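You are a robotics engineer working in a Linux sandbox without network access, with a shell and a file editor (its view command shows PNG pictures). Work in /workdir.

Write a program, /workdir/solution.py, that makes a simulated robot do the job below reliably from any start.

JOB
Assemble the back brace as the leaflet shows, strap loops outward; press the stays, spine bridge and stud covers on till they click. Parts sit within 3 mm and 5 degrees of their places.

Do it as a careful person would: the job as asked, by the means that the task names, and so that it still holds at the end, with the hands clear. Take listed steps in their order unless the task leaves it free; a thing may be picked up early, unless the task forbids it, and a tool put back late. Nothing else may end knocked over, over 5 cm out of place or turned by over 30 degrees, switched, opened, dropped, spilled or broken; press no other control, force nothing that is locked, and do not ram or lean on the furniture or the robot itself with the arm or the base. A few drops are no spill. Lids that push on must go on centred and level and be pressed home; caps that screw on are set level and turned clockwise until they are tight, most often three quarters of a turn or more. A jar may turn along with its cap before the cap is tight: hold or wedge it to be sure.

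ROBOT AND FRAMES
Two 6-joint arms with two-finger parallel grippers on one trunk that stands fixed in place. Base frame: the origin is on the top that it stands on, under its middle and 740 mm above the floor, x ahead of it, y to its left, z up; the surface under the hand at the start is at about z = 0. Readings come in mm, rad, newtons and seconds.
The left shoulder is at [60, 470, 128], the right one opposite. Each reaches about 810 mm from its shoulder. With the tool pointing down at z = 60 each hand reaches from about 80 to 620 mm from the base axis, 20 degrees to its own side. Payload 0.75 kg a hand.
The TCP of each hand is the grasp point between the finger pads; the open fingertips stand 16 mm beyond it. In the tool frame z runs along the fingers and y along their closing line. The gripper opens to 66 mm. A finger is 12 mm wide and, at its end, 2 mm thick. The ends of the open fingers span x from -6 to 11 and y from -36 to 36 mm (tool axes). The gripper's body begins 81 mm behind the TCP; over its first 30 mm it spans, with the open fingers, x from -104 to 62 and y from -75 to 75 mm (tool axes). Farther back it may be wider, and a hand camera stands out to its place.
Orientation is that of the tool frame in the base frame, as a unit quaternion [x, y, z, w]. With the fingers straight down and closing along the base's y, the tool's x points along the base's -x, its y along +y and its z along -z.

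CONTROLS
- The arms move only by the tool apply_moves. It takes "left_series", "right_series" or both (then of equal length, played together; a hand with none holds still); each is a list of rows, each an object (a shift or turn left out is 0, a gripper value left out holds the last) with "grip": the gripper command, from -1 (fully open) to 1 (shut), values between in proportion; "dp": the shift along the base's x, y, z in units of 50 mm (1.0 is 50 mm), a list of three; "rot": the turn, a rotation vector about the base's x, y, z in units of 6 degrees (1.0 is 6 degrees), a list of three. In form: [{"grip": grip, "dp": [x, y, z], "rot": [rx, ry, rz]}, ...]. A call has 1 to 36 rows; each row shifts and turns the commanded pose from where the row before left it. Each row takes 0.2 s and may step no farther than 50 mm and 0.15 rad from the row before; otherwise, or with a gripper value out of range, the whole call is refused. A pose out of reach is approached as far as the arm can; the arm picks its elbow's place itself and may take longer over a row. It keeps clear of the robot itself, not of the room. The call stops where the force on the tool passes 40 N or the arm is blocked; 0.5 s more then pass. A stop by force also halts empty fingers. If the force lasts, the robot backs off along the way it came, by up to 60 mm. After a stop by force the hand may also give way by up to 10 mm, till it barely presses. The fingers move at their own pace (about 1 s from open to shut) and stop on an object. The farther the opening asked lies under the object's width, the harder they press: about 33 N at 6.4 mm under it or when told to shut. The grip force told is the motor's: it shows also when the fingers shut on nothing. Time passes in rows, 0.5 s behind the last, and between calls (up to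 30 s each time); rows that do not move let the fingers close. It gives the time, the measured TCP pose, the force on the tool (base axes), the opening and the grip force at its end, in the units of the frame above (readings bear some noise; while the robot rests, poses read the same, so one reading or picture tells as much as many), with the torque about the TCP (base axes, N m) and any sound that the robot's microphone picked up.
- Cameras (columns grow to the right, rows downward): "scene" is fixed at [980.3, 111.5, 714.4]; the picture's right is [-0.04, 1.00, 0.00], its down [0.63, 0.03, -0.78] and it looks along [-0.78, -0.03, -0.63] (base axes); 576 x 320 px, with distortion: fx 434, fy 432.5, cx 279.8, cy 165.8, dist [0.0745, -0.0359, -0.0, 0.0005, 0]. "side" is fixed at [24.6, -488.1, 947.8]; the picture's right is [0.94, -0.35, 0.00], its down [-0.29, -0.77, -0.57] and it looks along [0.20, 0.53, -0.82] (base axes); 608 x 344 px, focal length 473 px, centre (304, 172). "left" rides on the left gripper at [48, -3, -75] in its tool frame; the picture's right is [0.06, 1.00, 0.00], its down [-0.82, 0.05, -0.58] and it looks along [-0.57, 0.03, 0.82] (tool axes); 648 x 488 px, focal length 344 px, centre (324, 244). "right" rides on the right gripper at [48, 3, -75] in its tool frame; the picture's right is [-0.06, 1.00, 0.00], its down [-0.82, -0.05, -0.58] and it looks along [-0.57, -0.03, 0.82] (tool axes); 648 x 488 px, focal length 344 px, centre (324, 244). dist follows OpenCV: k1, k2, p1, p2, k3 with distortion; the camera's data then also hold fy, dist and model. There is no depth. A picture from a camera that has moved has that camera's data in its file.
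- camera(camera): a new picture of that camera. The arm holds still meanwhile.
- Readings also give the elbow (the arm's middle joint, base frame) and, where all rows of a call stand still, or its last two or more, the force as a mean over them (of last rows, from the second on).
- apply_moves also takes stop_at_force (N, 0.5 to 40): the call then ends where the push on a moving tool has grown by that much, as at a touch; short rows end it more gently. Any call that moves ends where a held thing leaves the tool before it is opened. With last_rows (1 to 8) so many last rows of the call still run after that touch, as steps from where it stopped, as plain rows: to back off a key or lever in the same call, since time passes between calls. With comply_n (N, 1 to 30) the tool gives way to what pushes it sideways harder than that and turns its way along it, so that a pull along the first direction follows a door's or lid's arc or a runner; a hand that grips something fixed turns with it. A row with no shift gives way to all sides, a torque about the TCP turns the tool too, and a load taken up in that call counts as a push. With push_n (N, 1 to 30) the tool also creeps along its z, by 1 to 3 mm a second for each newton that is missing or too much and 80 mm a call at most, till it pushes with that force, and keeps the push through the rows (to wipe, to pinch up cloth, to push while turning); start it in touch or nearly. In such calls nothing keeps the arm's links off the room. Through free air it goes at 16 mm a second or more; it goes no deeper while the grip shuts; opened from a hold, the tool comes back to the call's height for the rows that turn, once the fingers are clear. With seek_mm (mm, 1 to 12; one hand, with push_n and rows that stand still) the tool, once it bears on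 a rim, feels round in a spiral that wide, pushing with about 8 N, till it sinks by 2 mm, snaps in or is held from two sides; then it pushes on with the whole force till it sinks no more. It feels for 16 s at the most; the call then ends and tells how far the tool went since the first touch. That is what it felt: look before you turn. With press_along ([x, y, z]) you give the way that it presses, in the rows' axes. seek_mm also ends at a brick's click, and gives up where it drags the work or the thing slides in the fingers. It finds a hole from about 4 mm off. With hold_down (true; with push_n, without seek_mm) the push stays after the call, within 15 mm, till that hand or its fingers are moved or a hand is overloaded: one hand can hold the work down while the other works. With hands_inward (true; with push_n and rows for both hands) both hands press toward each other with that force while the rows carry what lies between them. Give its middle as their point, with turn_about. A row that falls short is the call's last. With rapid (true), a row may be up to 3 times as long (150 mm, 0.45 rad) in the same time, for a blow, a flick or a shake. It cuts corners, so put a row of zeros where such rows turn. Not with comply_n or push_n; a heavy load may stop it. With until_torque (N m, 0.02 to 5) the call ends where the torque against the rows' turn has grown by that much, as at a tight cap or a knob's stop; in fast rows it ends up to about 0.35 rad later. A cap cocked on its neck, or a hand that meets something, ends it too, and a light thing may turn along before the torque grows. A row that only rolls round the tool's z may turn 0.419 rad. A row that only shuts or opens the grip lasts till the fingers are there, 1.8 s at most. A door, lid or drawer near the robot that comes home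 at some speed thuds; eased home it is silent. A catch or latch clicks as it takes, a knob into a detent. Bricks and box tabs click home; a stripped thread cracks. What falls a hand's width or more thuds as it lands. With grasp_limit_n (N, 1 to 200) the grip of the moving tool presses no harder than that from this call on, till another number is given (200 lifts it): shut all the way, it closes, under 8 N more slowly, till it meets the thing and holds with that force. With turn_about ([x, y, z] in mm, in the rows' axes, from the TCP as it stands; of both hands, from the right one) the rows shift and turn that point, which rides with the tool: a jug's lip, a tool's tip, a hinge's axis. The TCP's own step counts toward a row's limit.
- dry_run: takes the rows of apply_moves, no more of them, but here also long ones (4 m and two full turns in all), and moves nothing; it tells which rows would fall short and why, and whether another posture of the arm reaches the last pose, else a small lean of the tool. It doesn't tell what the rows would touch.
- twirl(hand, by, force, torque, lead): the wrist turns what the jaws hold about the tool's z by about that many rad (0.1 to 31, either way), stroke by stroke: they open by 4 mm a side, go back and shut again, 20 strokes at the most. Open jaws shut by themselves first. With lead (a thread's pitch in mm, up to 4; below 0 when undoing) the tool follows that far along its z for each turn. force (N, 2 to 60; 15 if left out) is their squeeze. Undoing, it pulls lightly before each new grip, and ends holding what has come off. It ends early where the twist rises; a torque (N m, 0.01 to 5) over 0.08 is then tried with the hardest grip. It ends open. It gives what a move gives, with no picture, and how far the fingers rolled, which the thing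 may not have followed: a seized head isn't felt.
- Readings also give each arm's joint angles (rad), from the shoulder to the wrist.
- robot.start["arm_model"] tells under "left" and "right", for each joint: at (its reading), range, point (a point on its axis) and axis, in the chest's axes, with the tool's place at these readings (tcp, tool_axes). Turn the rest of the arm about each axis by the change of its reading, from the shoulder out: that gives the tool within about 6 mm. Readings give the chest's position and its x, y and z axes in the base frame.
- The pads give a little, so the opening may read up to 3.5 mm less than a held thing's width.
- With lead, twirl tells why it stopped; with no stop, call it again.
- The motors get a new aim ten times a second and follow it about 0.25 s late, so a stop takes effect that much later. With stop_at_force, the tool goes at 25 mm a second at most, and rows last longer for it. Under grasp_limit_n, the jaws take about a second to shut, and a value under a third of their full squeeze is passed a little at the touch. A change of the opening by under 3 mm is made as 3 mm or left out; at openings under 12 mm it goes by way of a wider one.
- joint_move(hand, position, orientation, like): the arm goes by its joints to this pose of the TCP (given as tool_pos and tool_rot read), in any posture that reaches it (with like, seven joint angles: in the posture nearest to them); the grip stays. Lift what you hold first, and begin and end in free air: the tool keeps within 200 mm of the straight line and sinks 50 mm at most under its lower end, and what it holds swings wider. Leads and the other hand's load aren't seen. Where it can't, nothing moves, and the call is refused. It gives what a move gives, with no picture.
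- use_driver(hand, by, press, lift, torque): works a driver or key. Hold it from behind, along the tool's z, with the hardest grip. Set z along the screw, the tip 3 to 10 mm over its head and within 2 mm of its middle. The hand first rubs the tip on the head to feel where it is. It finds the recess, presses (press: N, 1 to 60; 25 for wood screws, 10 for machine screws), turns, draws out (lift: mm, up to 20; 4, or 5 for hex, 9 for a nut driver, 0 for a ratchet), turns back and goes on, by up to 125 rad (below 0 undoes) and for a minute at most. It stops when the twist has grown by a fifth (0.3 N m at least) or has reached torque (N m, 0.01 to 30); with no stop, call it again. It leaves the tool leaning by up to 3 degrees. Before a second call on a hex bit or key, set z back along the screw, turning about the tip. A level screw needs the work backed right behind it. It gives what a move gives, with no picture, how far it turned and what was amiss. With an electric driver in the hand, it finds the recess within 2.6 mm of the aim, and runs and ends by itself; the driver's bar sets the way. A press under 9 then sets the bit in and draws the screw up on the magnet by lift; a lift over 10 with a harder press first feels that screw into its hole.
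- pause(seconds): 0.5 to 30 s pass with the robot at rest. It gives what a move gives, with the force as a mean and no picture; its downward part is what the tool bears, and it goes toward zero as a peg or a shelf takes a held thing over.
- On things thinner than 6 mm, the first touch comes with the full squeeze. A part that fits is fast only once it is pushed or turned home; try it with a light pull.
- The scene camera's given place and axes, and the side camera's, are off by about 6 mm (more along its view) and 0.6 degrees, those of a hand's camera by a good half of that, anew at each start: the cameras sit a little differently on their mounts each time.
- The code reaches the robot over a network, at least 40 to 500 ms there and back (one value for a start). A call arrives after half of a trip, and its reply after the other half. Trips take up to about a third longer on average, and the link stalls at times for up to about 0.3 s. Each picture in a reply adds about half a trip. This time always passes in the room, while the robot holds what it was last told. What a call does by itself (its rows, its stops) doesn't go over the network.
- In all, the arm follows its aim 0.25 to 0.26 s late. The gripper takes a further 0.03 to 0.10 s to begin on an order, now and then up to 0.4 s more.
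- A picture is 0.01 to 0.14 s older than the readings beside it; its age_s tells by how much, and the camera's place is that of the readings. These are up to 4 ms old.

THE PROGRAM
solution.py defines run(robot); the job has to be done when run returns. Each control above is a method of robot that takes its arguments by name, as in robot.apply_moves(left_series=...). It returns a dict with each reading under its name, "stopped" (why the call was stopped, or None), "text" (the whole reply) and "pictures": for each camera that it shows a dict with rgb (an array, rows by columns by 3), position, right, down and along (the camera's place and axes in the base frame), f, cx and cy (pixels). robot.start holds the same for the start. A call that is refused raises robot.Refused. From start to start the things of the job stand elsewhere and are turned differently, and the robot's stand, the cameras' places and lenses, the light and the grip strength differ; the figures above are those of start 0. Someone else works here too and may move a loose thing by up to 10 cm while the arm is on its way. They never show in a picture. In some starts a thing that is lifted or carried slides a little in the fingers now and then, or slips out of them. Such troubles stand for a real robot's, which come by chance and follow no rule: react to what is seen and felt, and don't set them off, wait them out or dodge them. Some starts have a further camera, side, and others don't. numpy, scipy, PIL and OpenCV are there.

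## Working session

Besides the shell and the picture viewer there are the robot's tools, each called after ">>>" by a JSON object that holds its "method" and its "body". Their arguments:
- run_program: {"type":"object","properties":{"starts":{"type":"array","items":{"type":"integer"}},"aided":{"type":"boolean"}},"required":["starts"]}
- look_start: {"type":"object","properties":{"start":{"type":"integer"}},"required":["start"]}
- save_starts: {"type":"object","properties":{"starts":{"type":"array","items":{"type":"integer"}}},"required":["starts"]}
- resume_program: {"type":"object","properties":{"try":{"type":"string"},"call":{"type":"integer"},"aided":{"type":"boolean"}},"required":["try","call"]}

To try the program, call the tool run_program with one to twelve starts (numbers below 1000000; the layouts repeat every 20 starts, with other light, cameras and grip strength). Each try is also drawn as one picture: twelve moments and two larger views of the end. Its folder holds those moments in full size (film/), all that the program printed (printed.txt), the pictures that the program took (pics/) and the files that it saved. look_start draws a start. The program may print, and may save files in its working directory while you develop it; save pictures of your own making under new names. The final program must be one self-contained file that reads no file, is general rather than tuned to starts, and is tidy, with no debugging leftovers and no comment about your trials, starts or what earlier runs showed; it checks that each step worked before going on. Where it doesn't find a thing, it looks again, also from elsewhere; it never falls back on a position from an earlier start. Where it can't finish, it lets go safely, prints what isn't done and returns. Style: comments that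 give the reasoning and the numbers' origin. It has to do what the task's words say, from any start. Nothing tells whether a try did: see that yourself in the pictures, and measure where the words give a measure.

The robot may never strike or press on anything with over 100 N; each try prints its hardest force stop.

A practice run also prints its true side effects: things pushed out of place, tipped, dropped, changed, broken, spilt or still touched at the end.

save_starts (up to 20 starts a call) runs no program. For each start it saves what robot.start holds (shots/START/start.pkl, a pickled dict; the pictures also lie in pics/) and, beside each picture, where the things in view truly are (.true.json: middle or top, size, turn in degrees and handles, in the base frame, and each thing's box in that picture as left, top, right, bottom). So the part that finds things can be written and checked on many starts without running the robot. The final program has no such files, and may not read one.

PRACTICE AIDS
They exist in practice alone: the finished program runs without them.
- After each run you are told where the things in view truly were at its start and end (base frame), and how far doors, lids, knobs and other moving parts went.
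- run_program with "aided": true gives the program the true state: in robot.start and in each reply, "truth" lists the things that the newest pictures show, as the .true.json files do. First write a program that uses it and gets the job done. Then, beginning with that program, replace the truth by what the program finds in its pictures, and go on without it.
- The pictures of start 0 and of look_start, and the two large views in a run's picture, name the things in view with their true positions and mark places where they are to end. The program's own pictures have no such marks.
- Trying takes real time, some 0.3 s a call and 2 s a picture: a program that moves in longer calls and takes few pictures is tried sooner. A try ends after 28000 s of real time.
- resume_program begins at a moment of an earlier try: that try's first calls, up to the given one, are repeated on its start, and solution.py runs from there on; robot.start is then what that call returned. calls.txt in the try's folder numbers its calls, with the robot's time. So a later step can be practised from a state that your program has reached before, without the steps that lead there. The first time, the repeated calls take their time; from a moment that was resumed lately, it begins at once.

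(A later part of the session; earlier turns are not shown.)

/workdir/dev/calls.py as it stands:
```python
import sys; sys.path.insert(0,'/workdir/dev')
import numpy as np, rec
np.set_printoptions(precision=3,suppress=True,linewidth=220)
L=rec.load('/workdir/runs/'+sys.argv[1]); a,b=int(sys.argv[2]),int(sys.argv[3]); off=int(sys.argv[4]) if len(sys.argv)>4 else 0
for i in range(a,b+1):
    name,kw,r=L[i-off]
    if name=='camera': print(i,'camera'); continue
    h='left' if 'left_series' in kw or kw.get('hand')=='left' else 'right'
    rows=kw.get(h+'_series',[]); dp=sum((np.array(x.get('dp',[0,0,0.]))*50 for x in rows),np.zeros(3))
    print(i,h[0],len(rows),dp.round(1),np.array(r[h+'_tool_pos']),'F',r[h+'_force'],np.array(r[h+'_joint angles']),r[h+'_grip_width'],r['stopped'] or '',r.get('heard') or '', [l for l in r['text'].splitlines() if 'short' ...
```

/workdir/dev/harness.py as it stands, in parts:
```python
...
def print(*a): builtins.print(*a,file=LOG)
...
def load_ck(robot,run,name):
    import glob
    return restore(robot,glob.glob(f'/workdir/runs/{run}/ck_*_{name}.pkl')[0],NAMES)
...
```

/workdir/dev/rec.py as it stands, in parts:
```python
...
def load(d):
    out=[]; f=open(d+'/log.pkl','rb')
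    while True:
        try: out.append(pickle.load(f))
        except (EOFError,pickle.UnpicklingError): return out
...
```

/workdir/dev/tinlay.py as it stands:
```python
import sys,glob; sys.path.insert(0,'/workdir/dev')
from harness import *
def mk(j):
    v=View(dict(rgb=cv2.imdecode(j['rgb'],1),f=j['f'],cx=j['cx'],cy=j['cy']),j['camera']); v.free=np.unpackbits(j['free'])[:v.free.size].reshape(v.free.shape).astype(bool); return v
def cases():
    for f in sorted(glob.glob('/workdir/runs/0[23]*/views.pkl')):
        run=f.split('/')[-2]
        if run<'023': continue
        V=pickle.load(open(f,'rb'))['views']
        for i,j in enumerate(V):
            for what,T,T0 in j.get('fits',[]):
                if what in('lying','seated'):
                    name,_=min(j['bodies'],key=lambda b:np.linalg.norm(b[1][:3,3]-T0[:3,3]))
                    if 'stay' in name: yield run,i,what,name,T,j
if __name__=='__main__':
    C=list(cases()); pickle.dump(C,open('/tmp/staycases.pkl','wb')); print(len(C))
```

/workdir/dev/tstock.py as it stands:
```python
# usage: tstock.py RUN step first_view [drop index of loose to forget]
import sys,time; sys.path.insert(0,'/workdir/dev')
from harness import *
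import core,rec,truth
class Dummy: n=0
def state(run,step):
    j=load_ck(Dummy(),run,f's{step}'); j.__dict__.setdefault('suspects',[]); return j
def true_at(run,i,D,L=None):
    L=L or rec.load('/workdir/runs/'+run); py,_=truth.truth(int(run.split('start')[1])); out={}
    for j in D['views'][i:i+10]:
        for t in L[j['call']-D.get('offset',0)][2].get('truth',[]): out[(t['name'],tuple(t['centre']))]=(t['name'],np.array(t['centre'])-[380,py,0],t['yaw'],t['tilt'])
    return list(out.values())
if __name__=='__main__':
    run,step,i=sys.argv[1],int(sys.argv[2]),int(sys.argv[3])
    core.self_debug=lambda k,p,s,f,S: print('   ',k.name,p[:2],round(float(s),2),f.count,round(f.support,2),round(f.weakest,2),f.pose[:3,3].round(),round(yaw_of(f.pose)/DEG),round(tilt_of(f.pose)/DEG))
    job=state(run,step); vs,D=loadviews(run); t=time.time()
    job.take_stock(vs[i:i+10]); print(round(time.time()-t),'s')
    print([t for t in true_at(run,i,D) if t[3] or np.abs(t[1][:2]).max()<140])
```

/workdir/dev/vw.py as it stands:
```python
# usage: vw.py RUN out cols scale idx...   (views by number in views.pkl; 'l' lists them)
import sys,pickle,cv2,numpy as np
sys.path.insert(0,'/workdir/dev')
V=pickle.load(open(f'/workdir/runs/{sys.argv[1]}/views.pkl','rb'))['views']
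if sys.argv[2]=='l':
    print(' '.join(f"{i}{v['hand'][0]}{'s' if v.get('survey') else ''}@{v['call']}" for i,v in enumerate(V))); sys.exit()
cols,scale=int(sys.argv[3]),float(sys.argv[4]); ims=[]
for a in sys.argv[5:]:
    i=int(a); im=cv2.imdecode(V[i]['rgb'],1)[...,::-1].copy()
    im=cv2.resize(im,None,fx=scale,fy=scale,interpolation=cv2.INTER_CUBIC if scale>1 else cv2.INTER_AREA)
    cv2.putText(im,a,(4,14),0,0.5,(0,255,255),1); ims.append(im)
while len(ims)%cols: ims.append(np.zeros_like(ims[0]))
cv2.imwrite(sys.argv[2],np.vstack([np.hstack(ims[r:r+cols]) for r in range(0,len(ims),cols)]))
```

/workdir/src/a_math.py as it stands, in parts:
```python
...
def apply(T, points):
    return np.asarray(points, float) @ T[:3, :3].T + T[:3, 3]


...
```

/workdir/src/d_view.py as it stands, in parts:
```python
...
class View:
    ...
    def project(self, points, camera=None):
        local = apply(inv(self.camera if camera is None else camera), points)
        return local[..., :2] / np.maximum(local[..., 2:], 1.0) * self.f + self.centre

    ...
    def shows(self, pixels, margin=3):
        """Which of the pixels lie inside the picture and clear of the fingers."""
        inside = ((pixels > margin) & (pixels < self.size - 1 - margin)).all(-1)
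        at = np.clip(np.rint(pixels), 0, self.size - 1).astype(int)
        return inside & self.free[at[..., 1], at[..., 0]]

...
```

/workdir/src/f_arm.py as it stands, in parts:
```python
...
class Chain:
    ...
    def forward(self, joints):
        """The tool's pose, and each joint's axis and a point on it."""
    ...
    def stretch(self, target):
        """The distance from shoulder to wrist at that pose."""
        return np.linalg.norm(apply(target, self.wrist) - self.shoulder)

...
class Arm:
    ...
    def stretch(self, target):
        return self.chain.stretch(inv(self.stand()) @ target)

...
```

View /tmp/m.png

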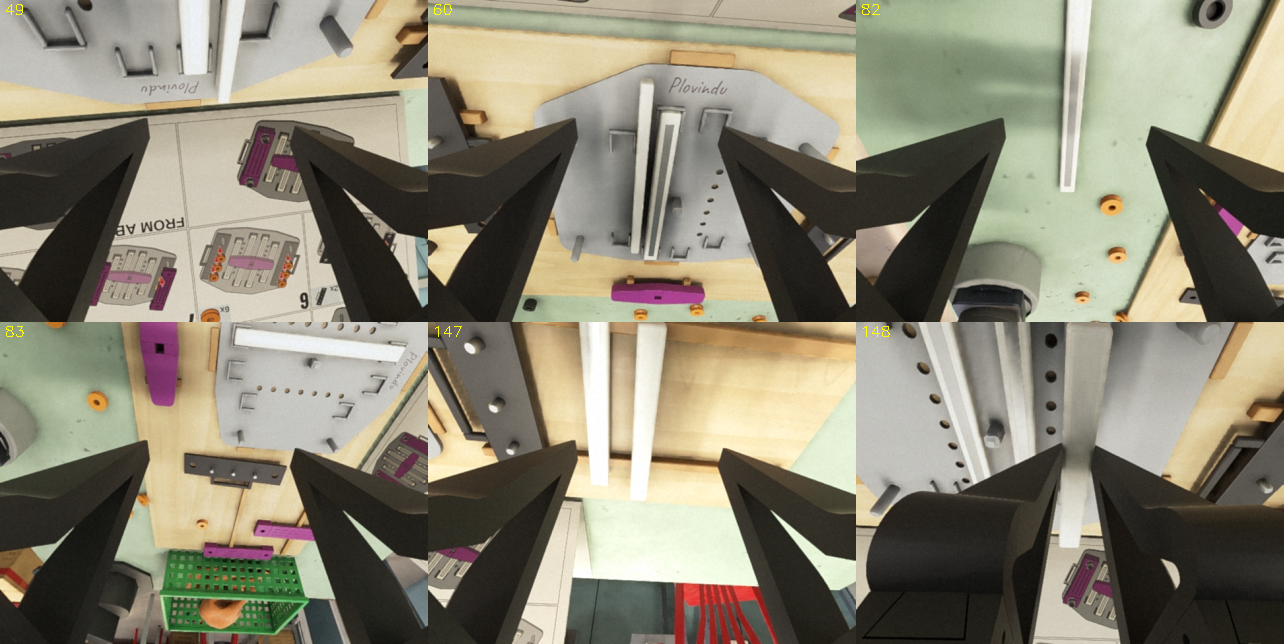

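```bash
cd /workdir; python dev/vw.py 038_start56 l | tr ' ' '\n' | sed -n 25,45p | tr '\n' ' '; ls runs/038_start56/ck*; python dev/tstock.py 038_start56 0 25 2>&1 | cut -c1-400 | tail -30; python dev/vw.py 038_start56 /tmp/m.png 3 0.66 25 26 27
```

```text
24l@58 25ls@77 26ls@79 27ls@81 28ls@83 29ls@85 30rs@88 31rs@90 32rs@92 33rs@94 34rs@96 35l@99 36l@112 37l@129 38l@156 39ls@169 40ls@171 41ls@173 42ls@175 43ls@177 44rs@180 runs/038_start56/ck_0055_s0.pkl
runs/038_start56/ck_0152_s1.pkl
    long stay [ -58. -398.] 0.71 245 0.84 0.22 [ -59. -405.   11.] -180 30
    long stay [ 32. 102.] 0.7 332 0.4 0.12 [ 31. 109.  13.] 0 0
    long stay [  64. -178.] 0.7 261 0.31 0.03 [  63. -177.   18.] 88 4
    long stay [-46. 136.] 0.7 417 0.39 0.08 [-40. 123.   9.] 179 44
    long stay [  64. -272.] 0.7 241 0.32 0.02 [  60. -277.   24.] 87 6
    long stay [-64. 272.] 0.69 272 0.38 0.04 [-67. 279.  21.] 0 1
    long stay [ 46. 232.] 0.69 216 0.81 0.25 [ 42. 237.  29.] -1 39
    long stay [ 122. -158.] 0.69 205 0.87 0.58 [ 129. -158.   16.] 86 4
    long stay [ -20. -244.] 0.69 313 0.43 0.03 [ -30. -248.   27.] 89 32
    long stay [ 10. 318.] 0.68 225 0.45 0.19 [ -0. 324.  25.] 0 0
    long stay [128. 324.] 0.68 126 0.33 0.07 [125. 322.  18.] 0 3
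    long stay [ -8. 276.] 0.68 262 0.57 0.09 [-13. 280.  23.] 0 0
    long stay [-174.  408.] 0.68 210 0.34 0.0 [-177.  398.   -1.] 1 0
    long stay [ -92. -398.] 0.67 249 0.81 0.31 [ -94. -405.   12.] -180 30
    long stay [-112.  -80.] 0.66 394 0.44 0.13 [-105.  -81.   12.] 89 18
    long stay [  32. -102.] 0.64 235 0.35 0.03 [  31. -104.   23.] -1 74
    long stay [-182.  262.] 0.64 313 0.75 0.09 [-184.  265.    9.] 90 0
    long stay [ -36. -104.] 0.64 407 0.25 0.06 [ -34. -107.   13.] 0 0
    long stay [-206. -176.] 0.64 257 0.35 0.02 [-207. -169.   -0.] 90 0
    long stay [-212.  406.] 0.64 204 0.28 0.02 [-216.  402.    0.] -3 0
    long stay [-44. 226.] 0.64 381 0.32 0.1 [-42. 231.  22.] 2 7
    long stay [-272. -208.] 0.63 213 0.13 0.01 [-276. -202.    0.] 0 0
    long stay [86. 62.] 0.63 178 0.33 0.21 [83. 66. 15.] 105 7
    long stay [-112.   52.] 0.62 246 0.26 0.05 [-109.   50.    9.] 81 0
    long stay [ 16. 132.] 0.62 371 0.35 0.16 [ 16. 123.   9.] 0 0
    long stay [ 86. -64.] 0.61 235 0.27 0.03 [ 85. -65.  16.] 68 5
    long stay [ 94. 404.] 0.61 197 0.41 0.01 [101. 398.  -1.] 0 0
   stock 19 of 19 [('pley', -256, -182, 0, 0), ('pley', -242, 3, 0, 0), ('pley', -232, -257, 0, 0), ('pley', -164, -293, 9, 0), ('sver', -162, 318, 9, 0), ('sver', -98, 319, 9, 0), ('sver', -113, 280, 9, 0), ('sdge', -155, 0, 16, 0), ('sver', -223, 252, 0, 0), ('pley', -183, -154, 9, 0), ('pley', -203, -73, 4, 27), ('stay', 26, 231, 17, 0), ('stay', 24, 322, 17, 0), ('ltay', 24, 277, 17, 0), ('pve
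33 s
[('pulley carrier', array([ -17., -180.,   23.]), -93.0, 5), ('lace pulley', array([-205.,  -73.,    8.]), 12.0, 27), ('long stay', array([ 67., 245.,  24.]), -91.0, 46)]
```

View /tmp/m.png

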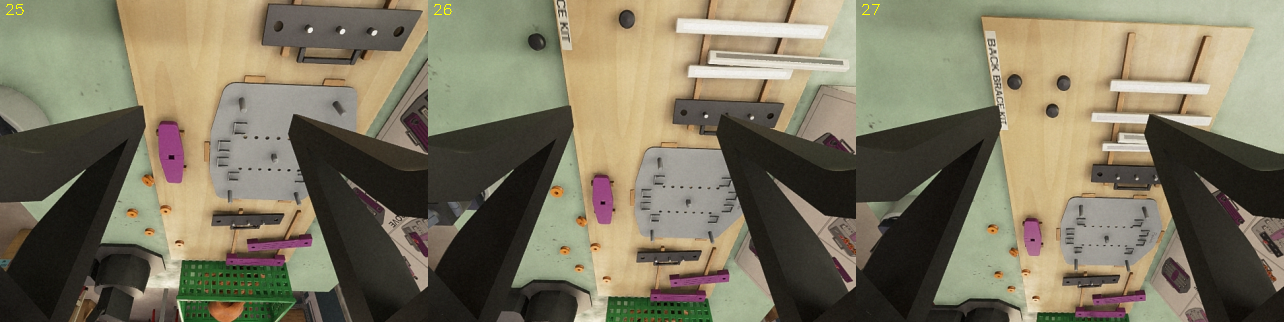

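```bash
cd /workdir; cat > dev/tinlay2.py <<'E'
import sys,glob; sys.path.insert(0,'/workdir/dev')
from harness import *
from tinlay import mk
def cases():
    for f in sorted(glob.glob('/workdir/runs/0[234]*/views.pkl')):
        run=f.split('/')[-2]
        if run<'029': continue
        V=pickle.load(open(f,'rb'))['views']; last=None
        for i,j in enumerate(V):
            for what,T,T0 in j.get('fits',[]):
                if what=='lying':
                    name,_=min(j['bodies'],key=lambda b:np.linalg.norm(b[1][:3,3]-T0[:3,3])); last=(name,i,T,j)
                if what=='held' and last and 'stay' in last[0] and j['opening']>11: yield run,i,last[0],T,j,last
if __name__=='__main__':
    C=list(cases()); pickle.dump(C,open('/tmp/heldcases.pkl','wb')); print(len(C))
E
python dev/tinlay2.py; cat > /tmp/e.py <<'E'
import sys; sys.path.insert(0,'/workdir/dev')
from harness import *
from tinlay import mk
C=pickle.load(open('/tmp/heldcases.pkl','rb'))
def meas(view,kind,T):
    half = kind.size[0] / 2 - 10
    x, y = np.meshgrid(np.arange(-half, half), [-4.4, -2.4, 4.4, 2.4])
    pixels = view.project(apply(T, np.stack([x, y, np.full_like(x, STAY_HEIGHT)], -1)))
    colours = view.colours(pixels) * view.shows(pixels).all(0)[:, None]
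    left, right = (cv2.blur(colours[i + 1] - colours[i], (1, 9)) for i in (0, 2))
    return np.sqrt(max((left * right).max(),0))
R=[]
for run,i,name,T,j,last in C:
    k=LONG_STAY if 'long' in name else SHORT_STAY
    R.append((round(float(meas(mk(j),k,T)),1),round(float(meas(mk(last[3]),k,last[2])),1),run,i))
R.sort()
for r in R[:32]: print(r)
print(np.percentile([r[0] for r in R],[25,50,75]))
E
python /tmp/e.py
```

```text
100
(5.7, 2.5, '038_start53', 61)
(6.3, 1.2, '038_start52', 93)
(7.3, 9.2, '038_start43', 225)
(7.5, 1.2, '038_start52', 92)
(8.3, 0.9, '033_start12', 11)
(9.4, 1.6, '038_start43', 148)
(9.5, 0.0, '031_start12', 64)
(9.7, 8.0, '031_start12', 132)
(20.5, 12.1, '038_start52', 36)
(31.9, 15.9, '031_start16', 57)
(36.5, 26.9, '031_start16', 85)
(39.4, 79.2, '030_start9', 109)
(45.3, 74.6, '030_start6', 45)
(47.7, 7.8, '034_start17', 28)
(51.6, 9.6, '030_start6', 39)
(52.1, 89.3, '034_start17', 34)
(55.5, 84.0, '029_start4', 37)
(55.6, 11.8, '038_start52', 76)
(61.5, 60.8, '029_start4', 28)
(67.2, 57.1, '038_start52', 62)
(68.8, 1.2, '031_start16', 71)
(72.7, 46.7, '030_start6', 47)
(74.1, 61.5, '029_start4', 39)
(75.5, 28.3, '030_start9', 81)
(76.8, 18.4, '030_start8', 84)
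(77.2, 51.0, '030_start9', 111)
(77.4, 59.5, '034_start17', 36)
(77.6, 69.9, '032_start13', 12)
(78.1, 60.7, '029_start11', 31)
(79.0, 60.8, '030_start9', 77)
(79.2, 24.4, '034_start19', 34)
(80.8, 60.8, '030_start9', 74)
[77.1  87.   96.68]
```

```bash
cd /workdir; python dev/calls.py 038_start53 342 354 | cut -c1-170; python dev/tstock.py 038_start43 1 83 2>&1 | cut -c1-300 | awk '$0 ~ /\[-[23][0-9][0-9]\./ || /stock/ || / s$/' | tail; python dev/vw.py 038_start43 /tmp/m.png 3 0.66 83 84 85 93 94 95
```

```text
342 camera
343 l 2 [ 6.2  3.7 -4.1] [420.1  28.1 132.4] F [7.1, -10.0, 1.5] [ 0.969  0.887  0.     0.499 -0.236  1.735 -2.299] 20.6   
344 l 9 [ -0.7  -1.  -13.2] [421.3  26.3 151.5] F [-2.3, 1.3, -1.0] [ 0.969  0.949  0.     0.311 -0.244  1.841 -2.321] 20.6   ['left hand out of reach, approached as far 
345 l 1 [ 0.1  0.2 -2.5] [422.1  25.8 150.8] F [0.6, -0.1, 0.8] [ 0.969  0.949  0.     0.316 -0.243  1.836 -2.321] 20.6   
346 l 4 [ -0.6  -1.2 -13.2] [423.7  25.3 126.4] F [3.9, -7.1, 1.0] [ 0.967  0.922  0.     0.452 -0.241  1.745 -2.306] 20.6   
347 l 36 [-30.6  37.8 -20. ] [393.1  63.2 104.1] F [4.3, -7.7, 0.3] [ 0.962  0.628  0.     1.063 -0.204  1.443 -2.29 ] 20.6   
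348 l 36 [-38.1  48.4 -21.1] [354.6 112.7  88.2] F [3.6, -6.0, -1.0] [ 0.953  0.412  0.     1.478 -0.178  1.244 -2.304] 20.6   
349 l 4 [-3.5  4.5 -1.8] [351.2 116.6  85.7] F [3.3, -5.4, -0.3] [ 0.953  0.4    0.     1.506 -0.175  1.23  -2.306] 20.6   
350 l 28 [ 25.3 -38.8 -23.1] [374.9  80.9  67.9] F [-4.1, 4.5, -0.6] [ 0.941  0.56   0.     1.297 -0.134  1.276 -2.311] 20.6   
351 l 18 [ 17.7 -17.7 -20.9] [390.6  62.9  47.2] F [-3.9, 4.5, -0.5] [ 0.927  0.674  0.     1.166 -0.106  1.299 -2.318] 20.6   
352 l 12 [  7.8  -9.1 -18.3] [397.9  54.1  34.8] F [-7.2, 9.4, 6.5] [ 0.918  0.737  0.     1.091 -0.082  1.314 -2.321] 21.2   
353 l 14 [25.3 -4.7 92.5] [425.2  47.9 118. ] F [-2.8, 2.8, 0.7] [ 0.887  1.026  0.     0.26  -0.086  1.943 -2.346] 20.6   
354 l 1 [0. 0. 0.] [426.   47.2 115.9] F [0.9, -2.0, 1.2] [ 0.885  1.033  0.     0.255 -0.086  1.939 -2.346] 27.5   
    long stay [-298.   86.] 0.77 228 0.8 0.12 [-305.   86.   -0.] 90 0
    long stay [-232. -110.] 0.74 349 0.08 0.03 [-235. -103.    7.] -1 3
    long stay [-204.   94.] 0.71 244 0.38 0.02 [-204.   91.   -0.] 90 0
    pulley cover [-216. -474.] 0.71 218 0.27 0.1 [-218. -475.    0.] 90 0
    long stay [-204. -136.] 0.67 287 0.42 0.04 [-203. -131.   -0.] 90 0
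    pulley cover [-216. -442.] 0.62 223 0.24 0.05 [-217. -439.   -0.] 89 0
    long stay [-266. -110.] 0.62 310 0.14 0.01 [-276. -103.    5.] 1 4
   stock 17 of 18 []
30 s
[('pulley carrier', array([ -60., -157.,   22.]), -90.0, 5), ('lace pulley', array([-202., -238.,    9.]), 104.0, 34), ('long stay', array([ 0., 16., 17.]), -90.0, 0)]
```

View /tmp/m.png

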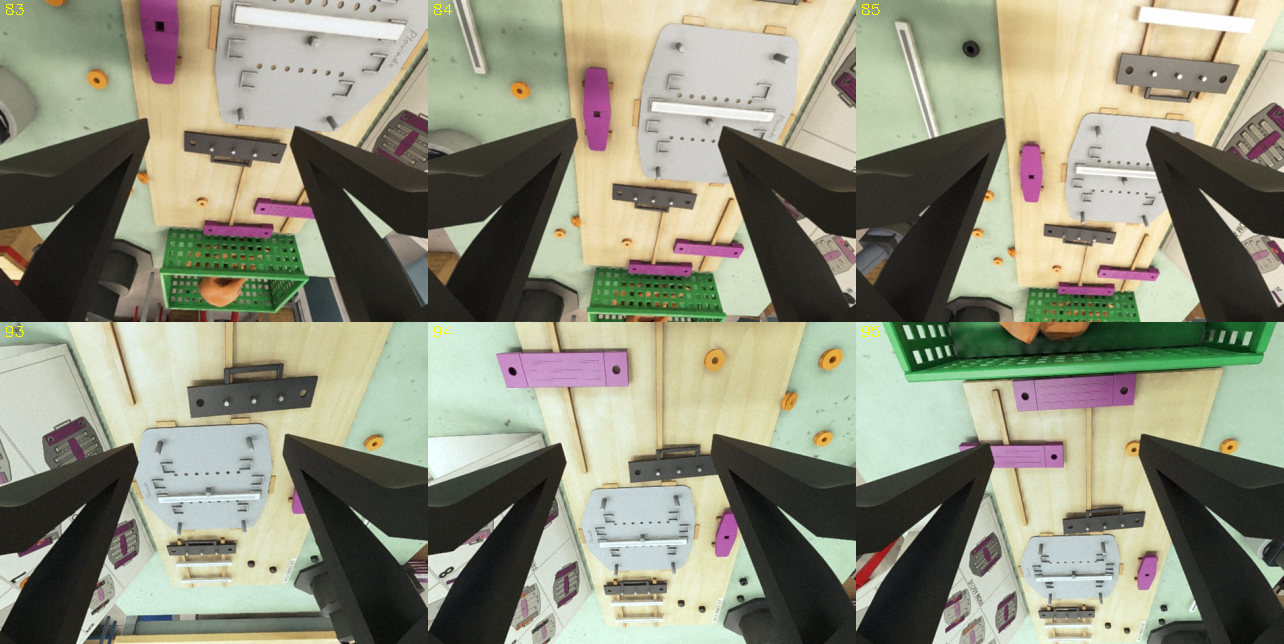

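```bash
cd /workdir; python dev/calls.py 038_start53 336 344 | cut -c1-170; python - <<'E'
import sys; sys.path.insert(0,'/workdir/dev')
from rec import load
import numpy as np
L=load('/workdir/runs/038_start53')
for i in (340,341,343,344):
    n,k,r=L[i]; print(i,n,[ (np.round(np.array(x.get('dp',[0,0,0]))*50,1).tolist()) for x in k.get('left_series',[])][:12], r['text'][:300].replace('\n',' | '))
E
grep -c "out of reach" runs/03*/log.pkl
```

```text
336 camera
337 l 6 [-15.1 112.7  -2.1] [293.5 406.2 293.3] F [3.1, -2.0, 2.7] [ 0.283 -0.358  0.     1.716 -0.021  1.794 -1.232] 66.0   
338 camera
339 l 7 [-20.  109.1  -0.4] [273.1 515.6 295.3] F [2.9, 0.1, 1.8] [-0.168 -0.407  0.     1.752 -0.049  1.85  -1.688] 66.0   
340 camera
341 l 25 [ 145.7 -493.  -140.5] [414.8  27.  146.8] F [-5.4, 7.9, -2.3] [ 0.979  0.899  0.     0.426 -0.244  1.796 -2.297] 66.0   
342 camera
343 l 2 [ 6.2  3.7 -4.1] [420.1  28.1 132.4] F [7.1, -10.0, 1.5] [ 0.969  0.887  0.     0.499 -0.236  1.735 -2.299] 20.6   
344 l 9 [ -0.7  -1.  -13.2] [421.3  26.3 151.5] F [-2.3, 1.3, -1.0] [ 0.969  0.949  0.     0.311 -0.244  1.841 -2.321] 20.6   ['left hand out of reach, approached as far 
340 camera [] taken
341 apply_moves [[18.4, -6.6, 3.1], [18.5, -8.3, 2.3], [18.3, -10.1, 1.5], [18.0, -11.9, 0.6], [17.5, -13.6, -0.2], [16.8, -15.4, -1.1], [15.9, -17.1, -2.0], [14.9, -18.8, -2.9], [13.7, -20.4, -3.7], [12.3, -21.8, -4.6], [10.7, -23.2, -5.5], [9.0, -24.4, -6.3]] t: 695.8 | left_tool_pos: [414.8, 27.0, 146.8] | left_tool_rot: [0.992, -0.038, 0.099, -0.064] | left_force: [-5.4, 7.9, -2.3] | left_mean force: [-5.4, 7.77, -1.96] | left_ft_torque: [-0.03, -0.09, 0.07] | left_grip_width: 66.0 | left_grip_force: 0.0 | left_joint angles: [0.979, 0.899, 0.0, 0.426, -0.244, 1.796, -
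343 apply_moves [[6.2, 3.7, -4.1], [0, 0, 0]] t: 698.4 | left_tool_pos: [420.1, 28.1, 132.4] | left_tool_rot: [0.992, -0.041, 0.098, -0.063] | left_force: [7.1, -10.0, 1.5] | left_ft_torque: [0.05, 0.0, 0.09] | left_grip_width: 20.6 | left_grip_force: 0.2 | left_joint angles: [0.969, 0.887, 0.0, 0.499, -0.236, 1.735, -2.299] | left_elbow: [212.9, 247.0, 270.9]
344 apply_moves [[6.9, -3.1, 15.2], [5.3, -1.4, 15.0], [3.8, 0.2, 14.7], [-2.3, 0.2, -9.6], [-3.0, 1.0, -9.8], [-5.6, 1.1, -19.4], [-5.7, 1.0, -19.4], [0, 0, 0], [0, 0, 0]] t: 699.6 | left_tool_pos: [421.3, 26.3, 151.5] | left_tool_rot: [0.992, -0.038, 0.103, -0.058] | left_force: [-2.3, 1.3, -1.0] | left_ft_torque: [-0.04, 0.0, 0.04] | left_grip_width: 20.6 | left_grip_force: 0.0 | left_joint angles: [0.969, 0.949, 0.0, 0.311, -0.244, 1.841, -2.321] | left_elbow: [218.0, 240.2, 254.1
runs/030_start6/log.pkl:0
runs/030_start7/log.pkl:0
runs/030_start8/log.pkl:0
runs/030_start9/log.pkl:0
runs/031_start12/log.pkl:0
runs/031_start13/log.pkl:0
runs/031_start15/log.pkl:0
runs/031_start16/log.pkl:0
runs/032_start13/log.pkl:0
runs/033_start12/log.pkl:0
runs/034_start17/log.pkl:0
runs/034_start18/log.pkl:0
runs/034_start19/log.pkl:0
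runs/034_start7/log.pkl:0
runs/035_start19/log.pkl:4
runs/036_start17/log.pkl:0
runs/038_start43/log.pkl:0
runs/038_start52/log.pkl:0
runs/038_start53/log.pkl:6
runs/038_start56/log.pkl:0
```

```bash
cd /workdir; cat > /tmp/e2.py <<'E'
import sys,glob; sys.path.insert(0,'/workdir/dev')
from harness import *
import rec
class Dummy: n=0
for d in sorted(glob.glob('/workdir/runs/0[23]*')):
    run=d.split('/')[-1]
    if run<'029' or not glob.glob(d+'/ck_*_s0.pkl'): continue
    job=load_ck(Dummy(),run,'s0'); L=rec.load(d); out=[]
    for a in job.arms:
        S=[]
        for n,k,r in L:
            if a.hand+'_joint angles' in r:
                q=np.array(r[a.hand+'_joint angles'])[a.chain.used]; S.append(a.chain.stretch(a.chain.forward(q)[0]))
        S=np.array(S); out.append((round(a.errors[2]/DEG,1),round(S.max()),int((S>572).sum()),int((S>566).sum())))
    print(run,out)
a=job.arms[0]; q=a.chain.at.copy()
for e in (0.43,0.5,0.55,0.6,0.7): q[2]=e; print(e,a.chain.stretch(a.chain.forward(q)[0]))
E
python /tmp/e2.py
```

```text
029_start11 [(np.float64(-0.1), 570, 0, 5), (np.float64(0.2), 569, 0, 1)]
029_start2 [(np.float64(0.2), 567, 0, 2), (np.float64(-0.4), 571, 0, 6)]
029_start4 [(np.float64(0.0), 570, 0, 9), (np.float64(0.2), 570, 0, 10)]
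029_start5 [(np.float64(-0.2), 567, 0, 1), (np.float64(0.2), 571, 0, 2)]
030_start6 [(np.float64(0.1), 569, 0, 13), (np.float64(0.4), 570, 0, 5)]
030_start7 [(np.float64(-0.1), 558, 0, 0), (np.float64(0.2), 569, 0, 1)]
030_start8 [(np.float64(-0.2), 567, 0, 1), (np.float64(0.4), 571, 0, 6)]
030_start9 [(np.float64(0.0), 570, 0, 2), (np.float64(0.0), 570, 0, 2)]
031_start12 [(np.float64(-0.7), 568, 0, 1), (np.float64(0.2), 570, 0, 2)]
031_start13 [(np.float64(0.1), 564, 0, 0), (np.float64(-0.2), 565, 0, 0)]
031_start15 [(np.float64(-0.1), 579, 7, 14), (np.float64(-0.4), 568, 0, 2)]
031_start16 [(np.float64(0.0), 569, 0, 4), (np.float64(0.7), 572, 0, 8)]
032_start13 [(np.float64(0.1), 567, 0, 1), (np.float64(-0.2), 448, 0, 0)]
034_start17 [(np.float64(-0.3), 569, 0, 11), (np.float64(-0.2), 570, 0, 12)]
034_start18 [(np.float64(0.2), 571, 0, 10), (np.float64(-0.3), 569, 0, 3)]
034_start19 [(np.float64(0.0), 569, 0, 3), (np.float64(-0.1), 569, 0, 4)]
034_start7 [(np.float64(-0.1), 571, 0, 6), (np.float64(0.3), 569, 0, 3)]
038_start43 [(np.float64(0.0), 569, 0, 1), (np.float64(-0.1), 605, 4, 6)]
038_start52 [(np.float64(-0.6), 570, 0, 3), (np.float64(0.1), 569, 0, 8)]
038_start53 [(np.float64(0.0), 606, 9, 12), (np.float64(-0.1), 565, 0, 0)]
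038_start56 [(np.float64(0.1), 569, 0, 5), (np.float64(0.7), 570, 0, 1)]
0.43 601.7737839504701
0.5 598.9272802515347
0.55 596.4447188755308
0.6 593.5894361983593
0.7 586.7680788418342
```

```bash
cd /workdir; python dev/calls.py 038_start53 286 334 | grep -v "camera\| r " | cut -c1-190; python - <<'E'
import sys; sys.path.insert(0,'/workdir/dev')
from rec import load
import numpy as np
L=load('/workdir/runs/038_start53')
for i in range(290,300):
    n,k,r=L[i]; t=r['text']; print(i,n,[l for l in t.split('\n') if not l.startswith(('left_','right_','t:','chest'))])
E
```

```text
286 l 3 [-2.4  0.6 -4.4] [383.5  33.4  41. ] F [3.9, 8.3, 29.8] [ 1.061  0.618  0.     1.342 -0.424  1.012  1.234] 0.0   
287 l 3 [-0.5 -2.  -4.5] [383.9  33.4  40.7] F [0.4, 12.7, 35.0] [ 1.058  0.623  0.     1.332 -0.408  1.023  1.229] 0.0   
288 l 2 [ 0.1  0.6 -0.3] [384.   33.3  40.6] F [2.2, 8.1, 37.2] [ 1.056  0.623  0.     1.33  -0.405  1.026  1.229] 0.0   
289 l 3 [ 5.3 -3.6  3.1] [384.3  33.   40.6] F [-2.8, 17.1, 35.5] [ 1.056  0.634  0.     1.309 -0.398  1.049  1.216] 0.0   
290 l 2 [ 0.3  0.9 -0.1] [383.3  31.4  41.2] F [0.3, -0.5, -0.4] [ 1.059  0.635  0.     1.304 -0.398  1.052  1.216] 0.0   
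291 l 9 [-16.2   4.5 -24.1] [383.6  33.6  39.4] F [4.9, -0.8, 11.0] [ 1.037  0.632  0.     1.304 -0.33   1.049  1.22 ] 0.0   
292 l 9 [-18.8   7.4 -21.6] [383.1  36.7  38. ] F [13.6, -8.4, 20.6] [ 1.014  0.627  0.     1.306 -0.262  1.051  1.227] 0.0   
293 l 17 [ 64.   -9.6 102.5] [410.2  35.4  83.3] F [0.0, -0.4, -2.2] [ 0.986  0.592  0.     1.229 -0.3    1.089  1.234] 0.0   
294 l 5 [26.6 -0.2 49.7] [437.3  33.5 134.8] F [-1.5, 0.7, -2.8] [ 0.96   0.569  0.     1.115 -0.33   1.136  1.232] 0.0   
295 l 8 [26.4 -0.8 49. ] [464.4  30.7 191. ] F [-3.5, 4.7, -2.2] [ 0.934  0.571  0.     0.955 -0.351  1.19   1.223] 0.0   
296 l 1 [0. 0. 0.] [464.9  31.  191.2] F [-2.7, 1.3, -0.3] [ 0.932  0.571  0.     0.953 -0.349  1.19   1.222] 6.0   
297 l 16 [-154.7   71.8   63.9] [314.8  99.9 259.6] F [3.1, -5.7, 2.5] [ 0.934  0.222  0.     1.185  0.079  1.59  -0.6  ] 66.0   
299 l 5 [-6.2 81.8 29.5] [307.9 182.4 293.1] F [3.6, -5.2, 2.2] [ 0.857  0.079  0.     1.257  0.005  1.782 -0.668] 66.0   
301 l 6 [ -7.1 115.2  -2.2] [303.  296.5 296.2] F [2.5, -3.2, 2.4] [ 0.621 -0.187  0.     1.548 -0.003  1.77  -0.892] 66.0   
303 l 6 [-15.3 112.6  -1.4] [286.3 413.2 294.1] F [3.0, -1.5, 2.3] [ 0.251 -0.379  0.     1.731 -0.007  1.808 -1.262] 66.0   
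305 l 7 [-19.9 109.2  -0.1] [270.6 522.4 291.8] F [3.5, 0.4, 1.2] [-0.206 -0.405  0.     1.761 -0.044  1.848 -1.724] 66.0   
307 l 17 [ -47.8 -145.8   22.9] [221.7 377.8 318.4] F [1.7, -0.3, 0.9] [ 0.592 -0.593  0.     1.803 -0.07   1.815  0.284] 66.0   
331 l 12 [ 103.3 -285.1  -52.8] [322.8  95.7 261.4] F [-4.1, 4.4, -2.7] [ 0.923  0.253  0.     1.133  0.079  1.607 -0.609] 66.0   
333 l 5 [-8.9 89.8 34.8] [315.4 177.6 295.7] F [3.2, -3.2, 0.9] [ 0.855  0.113  0.     1.201 -0.005  1.801 -0.675] 66.0   
290 apply_moves ["left joints allow a turn about the tool's z of: [4.189, -1.745]"]
291 apply_moves ["left joints allow a turn about the tool's z of: [4.189, -1.745]"]
292 apply_moves ["left joints allow a turn about the tool's z of: [4.189, -1.745]"]
293 apply_moves ["left joints allow a turn about the tool's z of: [4.189, -1.745]"]
294 apply_moves ["left joints allow a turn about the tool's z of: [4.189, -1.745]"]
295 apply_moves ["left joints allow a turn about the tool's z of: [4.189, -1.745]"]
296 apply_moves ["left joints allow a turn about the tool's z of: [4.189, -1.745]"]
297 apply_moves ["left joints allow a turn about the tool's z of: [2.443, -3.665]"]
298 camera ['taken']
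299 apply_moves ["left joints allow a turn about the tool's z of: [2.269, -3.665]"]
```

```bash
cd /workdir; cat > dev/tastray.py <<'E'
import sys,glob; sys.path.insert(0,'/workdir/dev')
from rec import load
import numpy as np
lo=sys.argv[1]; allm=[]
for d in sorted(glob.glob('/workdir/runs/0*')):
    run=d.split('/')[-1]
    if run<lo or not glob.glob(d+'/log.pkl'): continue
    L=load(d); cmd={}; bad={'left':False,'right':False}; out=[]; prevF={}
    for i,(n,k,r) in enumerate(L):
        if n=='joint_move': cmd[k['hand']]=np.array(k['position']); bad[k['hand']]=False
        if n=='apply_moves':
            h='left' if 'left_series' in k else 'right'
            if h not in cmd: continue
            if r['stopped']: del cmd[h]; continue
            cmd[h]=cmd[h]+50*sum(np.array(x.get('dp',[0,0,0.])) for x in k[h+'_series'])
            m=np.array(r[h+'_tool_pos'])-cmd[h]; F=np.linalg.norm(r[h+'_force'])
            if F<9 and not bad[h]: allm.append(np.linalg.norm(m))
            if np.linalg.norm(m)>25 and F<9 and not bad[h]: bad[h]=True; out.append((i,h[0],m.round().tolist(),round(F),prevF.get(h)))
            prevF[h]=round(F)
    if out: print(run,out)
print(np.percentile(allm,[50,90,99,99.9,99.99]),len(allm))
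E
python dev/tastray.py 029; python - <<'E'
import sys; sys.path.insert(0,'/workdir/dev')
from rec import load
L=load('/workdir/runs/038_start53')
for i in (289,290): print(L[i][2]['text'].split('right_tool')[0][:420].replace('\n',' | '),L[i][2]['stopped'])
E
```

```text
029_start11 [(87, 'l', [-3.0, 6.0, -24.0], 4, 1), (170, 'r', [-4.0, -4.0, -27.0], 2, 3)]
029_start2 [(45, 'r', [3.0, -1.0, -26.0], 3, 8), (136, 'l', [-4.0, 5.0, -25.0], 3, 4)]
029_start4 [(19, 'l', [2.0, 1.0, -26.0], 3, 4), (106, 'r', [-2.0, -4.0, -26.0], 2, 5)]
029_start5 [(45, 'r', [-3.0, -1.0, -26.0], 4, 5), (157, 'l', [-4.0, 5.0, -25.0], 3, 1)]
030_start6 [(19, 'l', [-1.0, 2.0, -26.0], 2, 10), (115, 'r', [-3.0, -6.0, -27.0], 3, 3)]
030_start7 [(45, 'r', [1.0, -2.0, -27.0], 1, 9), (87, 'l', [-3.0, 5.0, -26.0], 4, 1)]
030_start8 [(45, 'r', [2.0, -2.0, -25.0], 2, 9), (251, 'l', [-2.0, 6.0, -25.0], 4, 3), (863, 'r', [-3.0, -5.0, -24.0], 3, 2)]
030_start9 [(19, 'l', [-2.0, 1.0, -25.0], 2, 6), (125, 'r', [-3.0, -4.0, -25.0], 3, 4), (623, 'r', [-3.0, -4.0, -25.0], 3, 4), (1007, 'l', [-4.0, 5.0, -27.0], 6, 2)]
031_start12 [(45, 'r', [-0.0, -3.0, -25.0], 4, 8), (233, 'l', [-5.0, 3.0, -26.0], 3, 5)]
031_start15 [(19, 'l', [-1.0, 2.0, -28.0], 4, 8), (75, 'l', [3.0, 0.0, -25.0], 3, 5), (153, 'r', [-6.0, -4.0, -27.0], 3, 2)]
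031_start16 [(19, 'l', [-1.0, 3.0, -25.0], 3, 4), (171, 'l', [-2.0, 3.0, -27.0], 3, 2), (194, 'r', [-3.0, -5.0, -28.0], 3, 4), (305, 'l', [-1.0, 1.0, -26.0], 2, 4)]
032_start13 [(109, 'l', [-2.0, 5.0, -25.0], 2, 4)]
034_start17 [(19, 'l', [0.0, 2.0, -26.0], 3, 5), (108, 'r', [-3.0, -4.0, -26.0], 3, 2), (329, 'r', [-1.0, -2.0, -26.0], 3, 6), (649, 'l', [-3.0, 3.0, -27.0], 2, 0), (670, 'l', [-1.0, 2.0, -26.0], 2, 2), (741, 'r', [-2.0, -5.0, -27.0], 3, 4), (745, 'r', [1.0, -1.0, -28.0], 3, 3), (1875, 'l', [-4.0, 6.0, -29.0], 2, 2), (2055, 'r', [-1.0, -7.0, -27.0], 3, 7), (2163, 'r', [1.0, -8.0, -27.0], 3, 5)]
034_start18 [(87, 'l', [-2.0, 5.0, -25.0], 2, 4), (167, 'r', [-5.0, -3.0, -28.0], 3, 7), (297, 'l', [-1.0, 0.0, -26.0], 3, 1), (421, 'l', [-2.0, 1.0, -25.0], 4, 4), (523, 'r', [-4.0, -3.0, -25.0], 3, 1), (719, 'l', [-3.0, 5.0, -29.0], 3, 4), (1098, 'l', [-4.0, 2.0, -27.0], 3, 6), (1274, 'l', [-4.0, 4.0, -25.0], 2, 1), (1444, 'r', [-4.0, -4.0, -33.0], 3, 2)]
034_start19 [(164, 'l', [-4.0, 6.0, -27.0], 3, 2), (328, 'l', [-3.0, 6.0, -26.0], 3, 5), (506, 'r', [-5.0, -6.0, -25.0], 3, 4), (690, 'l', [1.0, 7.0, -24.0], 2, 6), (781, 'r', [0.0, -1.0, -25.0], 4, 1), (902, 'r', [-5.0, -5.0, -26.0], 3, 3), (974, 'r', [-3.0, -4.0, -26.0], 4, 1), (1156, 'r', [-5.0, -5.0, -25.0], 3, 5), (1465, 'l', [-1.0, 5.0, -31.0], 3, 3), (1469, 'l', [-2.0, 1.0, -29.0], 4, 4), (1664, 'l', [-3.0, 5.0, -27.0], 4, 3)]
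034_start7 [(45, 'r', [1.0, -2.0, -26.0], 3, 9), (87, 'l', [-3.0, 5.0, -25.0], 2, 1), (342, 'l', [-3.0, 4.0, -29.0], 2, 3), (415, 'l', [-6.0, 6.0, -30.0], 3, 4), (645, 'l', [-2.0, 4.0, -25.0], 3, 1), (732, 'l', [-1.0, 6.0, -25.0], 3, 6), (773, 'l', [-3.0, 5.0, -24.0], 3, 6), (1253, 'l', [-5.0, 5.0, -25.0], 3, 2), (1419, 'r', [-3.0, -7.0, -29.0], 3, 5)]
035_start19 [(131, 'l', [52.0, 6.0, -2.0], 1, None)]
036_start17 [(133, 'l', [-4.0, 6.0, -26.0], 3, 2), (222, 'r', [-1.0, -5.0, -29.0], 3, 4)]
038_start43 [(45, 'r', [-1.0, -0.0, -25.0], 2, 7), (282, 'l', [-4.0, 4.0, -26.0], 3, 3)]
038_start52 [(494, 'l', [-5.0, 7.0, -24.0], 3, 9), (528, 'r', [-6.0, -2.0, -27.0], 3, 4), (717, 'l', [-3.0, 6.0, -25.0], 3, 6), (908, 'r', [-3.0, -3.0, -26.0], 3, 2), (1094, 'l', [-1.0, 4.0, -28.0], 2, 7), (1175, 'r', [-2.0, -1.0, -25.0], 2, 6), (1315, 'r', [-4.0, -5.0, -26.0], 3, 2), (1463, 'l', [-3.0, 3.0, -27.0], 3, 4), (1564, 'r', [-4.0, -5.0, -26.0], 3, 3), (1823, 'l', [-3.0, 3.0, -32.0], 3, 6), (1871, 'l', [-2.0, 1.0, -26.0], 3, 1)]
038_start53 [(290, 'l', [27.0, 1.0, 46.0], 1, 40), (538, 'l', [25.0, 16.0, -3.0], 8, 8), (576, 'r', [2.0, -1.0, -30.0], 3, 6), (604, 'l', [2.0, 1.0, -26.0], 3, 2), (709, 'l', [3.0, 2.0, -25.0], 3, 1)]
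038_start56 [(19, 'l', [-2.0, 1.0, -26.0], 3, 5), (127, 'l', [-1.0, 5.0, -28.0], 2, 1), (152, 'r', [-3.0, -5.0, -26.0], 3, 5)]
[ 6.58626654 15.42754707 25.48701693 29.72062925 52.40342689] 7598
t: 588.4 | left_tool_pos: [384.3, 33.0, 40.6] | left_tool_rot: [0.006, 0.981, 0.009, 0.193] | left_force: [-2.8, 17.1, 35.5] | left_ft_torque: [-0.11, 0.08, -0.02] | left_grip_width: 0.0 | left_grip_force: 26.0 | left_joint angles: [1.056, 0.634, 0.0, 1.309, -0.398, 1.049, 1.216] | left_elbow: [171.0, 273.8, 335.1] |  None
t: 590.3 | left_tool_pos: [383.3, 31.4, 41.2] | left_tool_rot: [0.007, 0.981, 0.008, 0.193] | left_force: [0.3, -0.5, -0.4] | left_ft_torque: [-0.03, 0.0, -0.02] | left_grip_width: 0.0 | left_grip_force: 0.0 | left_joint angles: [1.059, 0.635, 0.0, 1.304, -0.398, 1.052, 1.216] | left_elbow: [170.9, 273.0, 333.9] |  None
```

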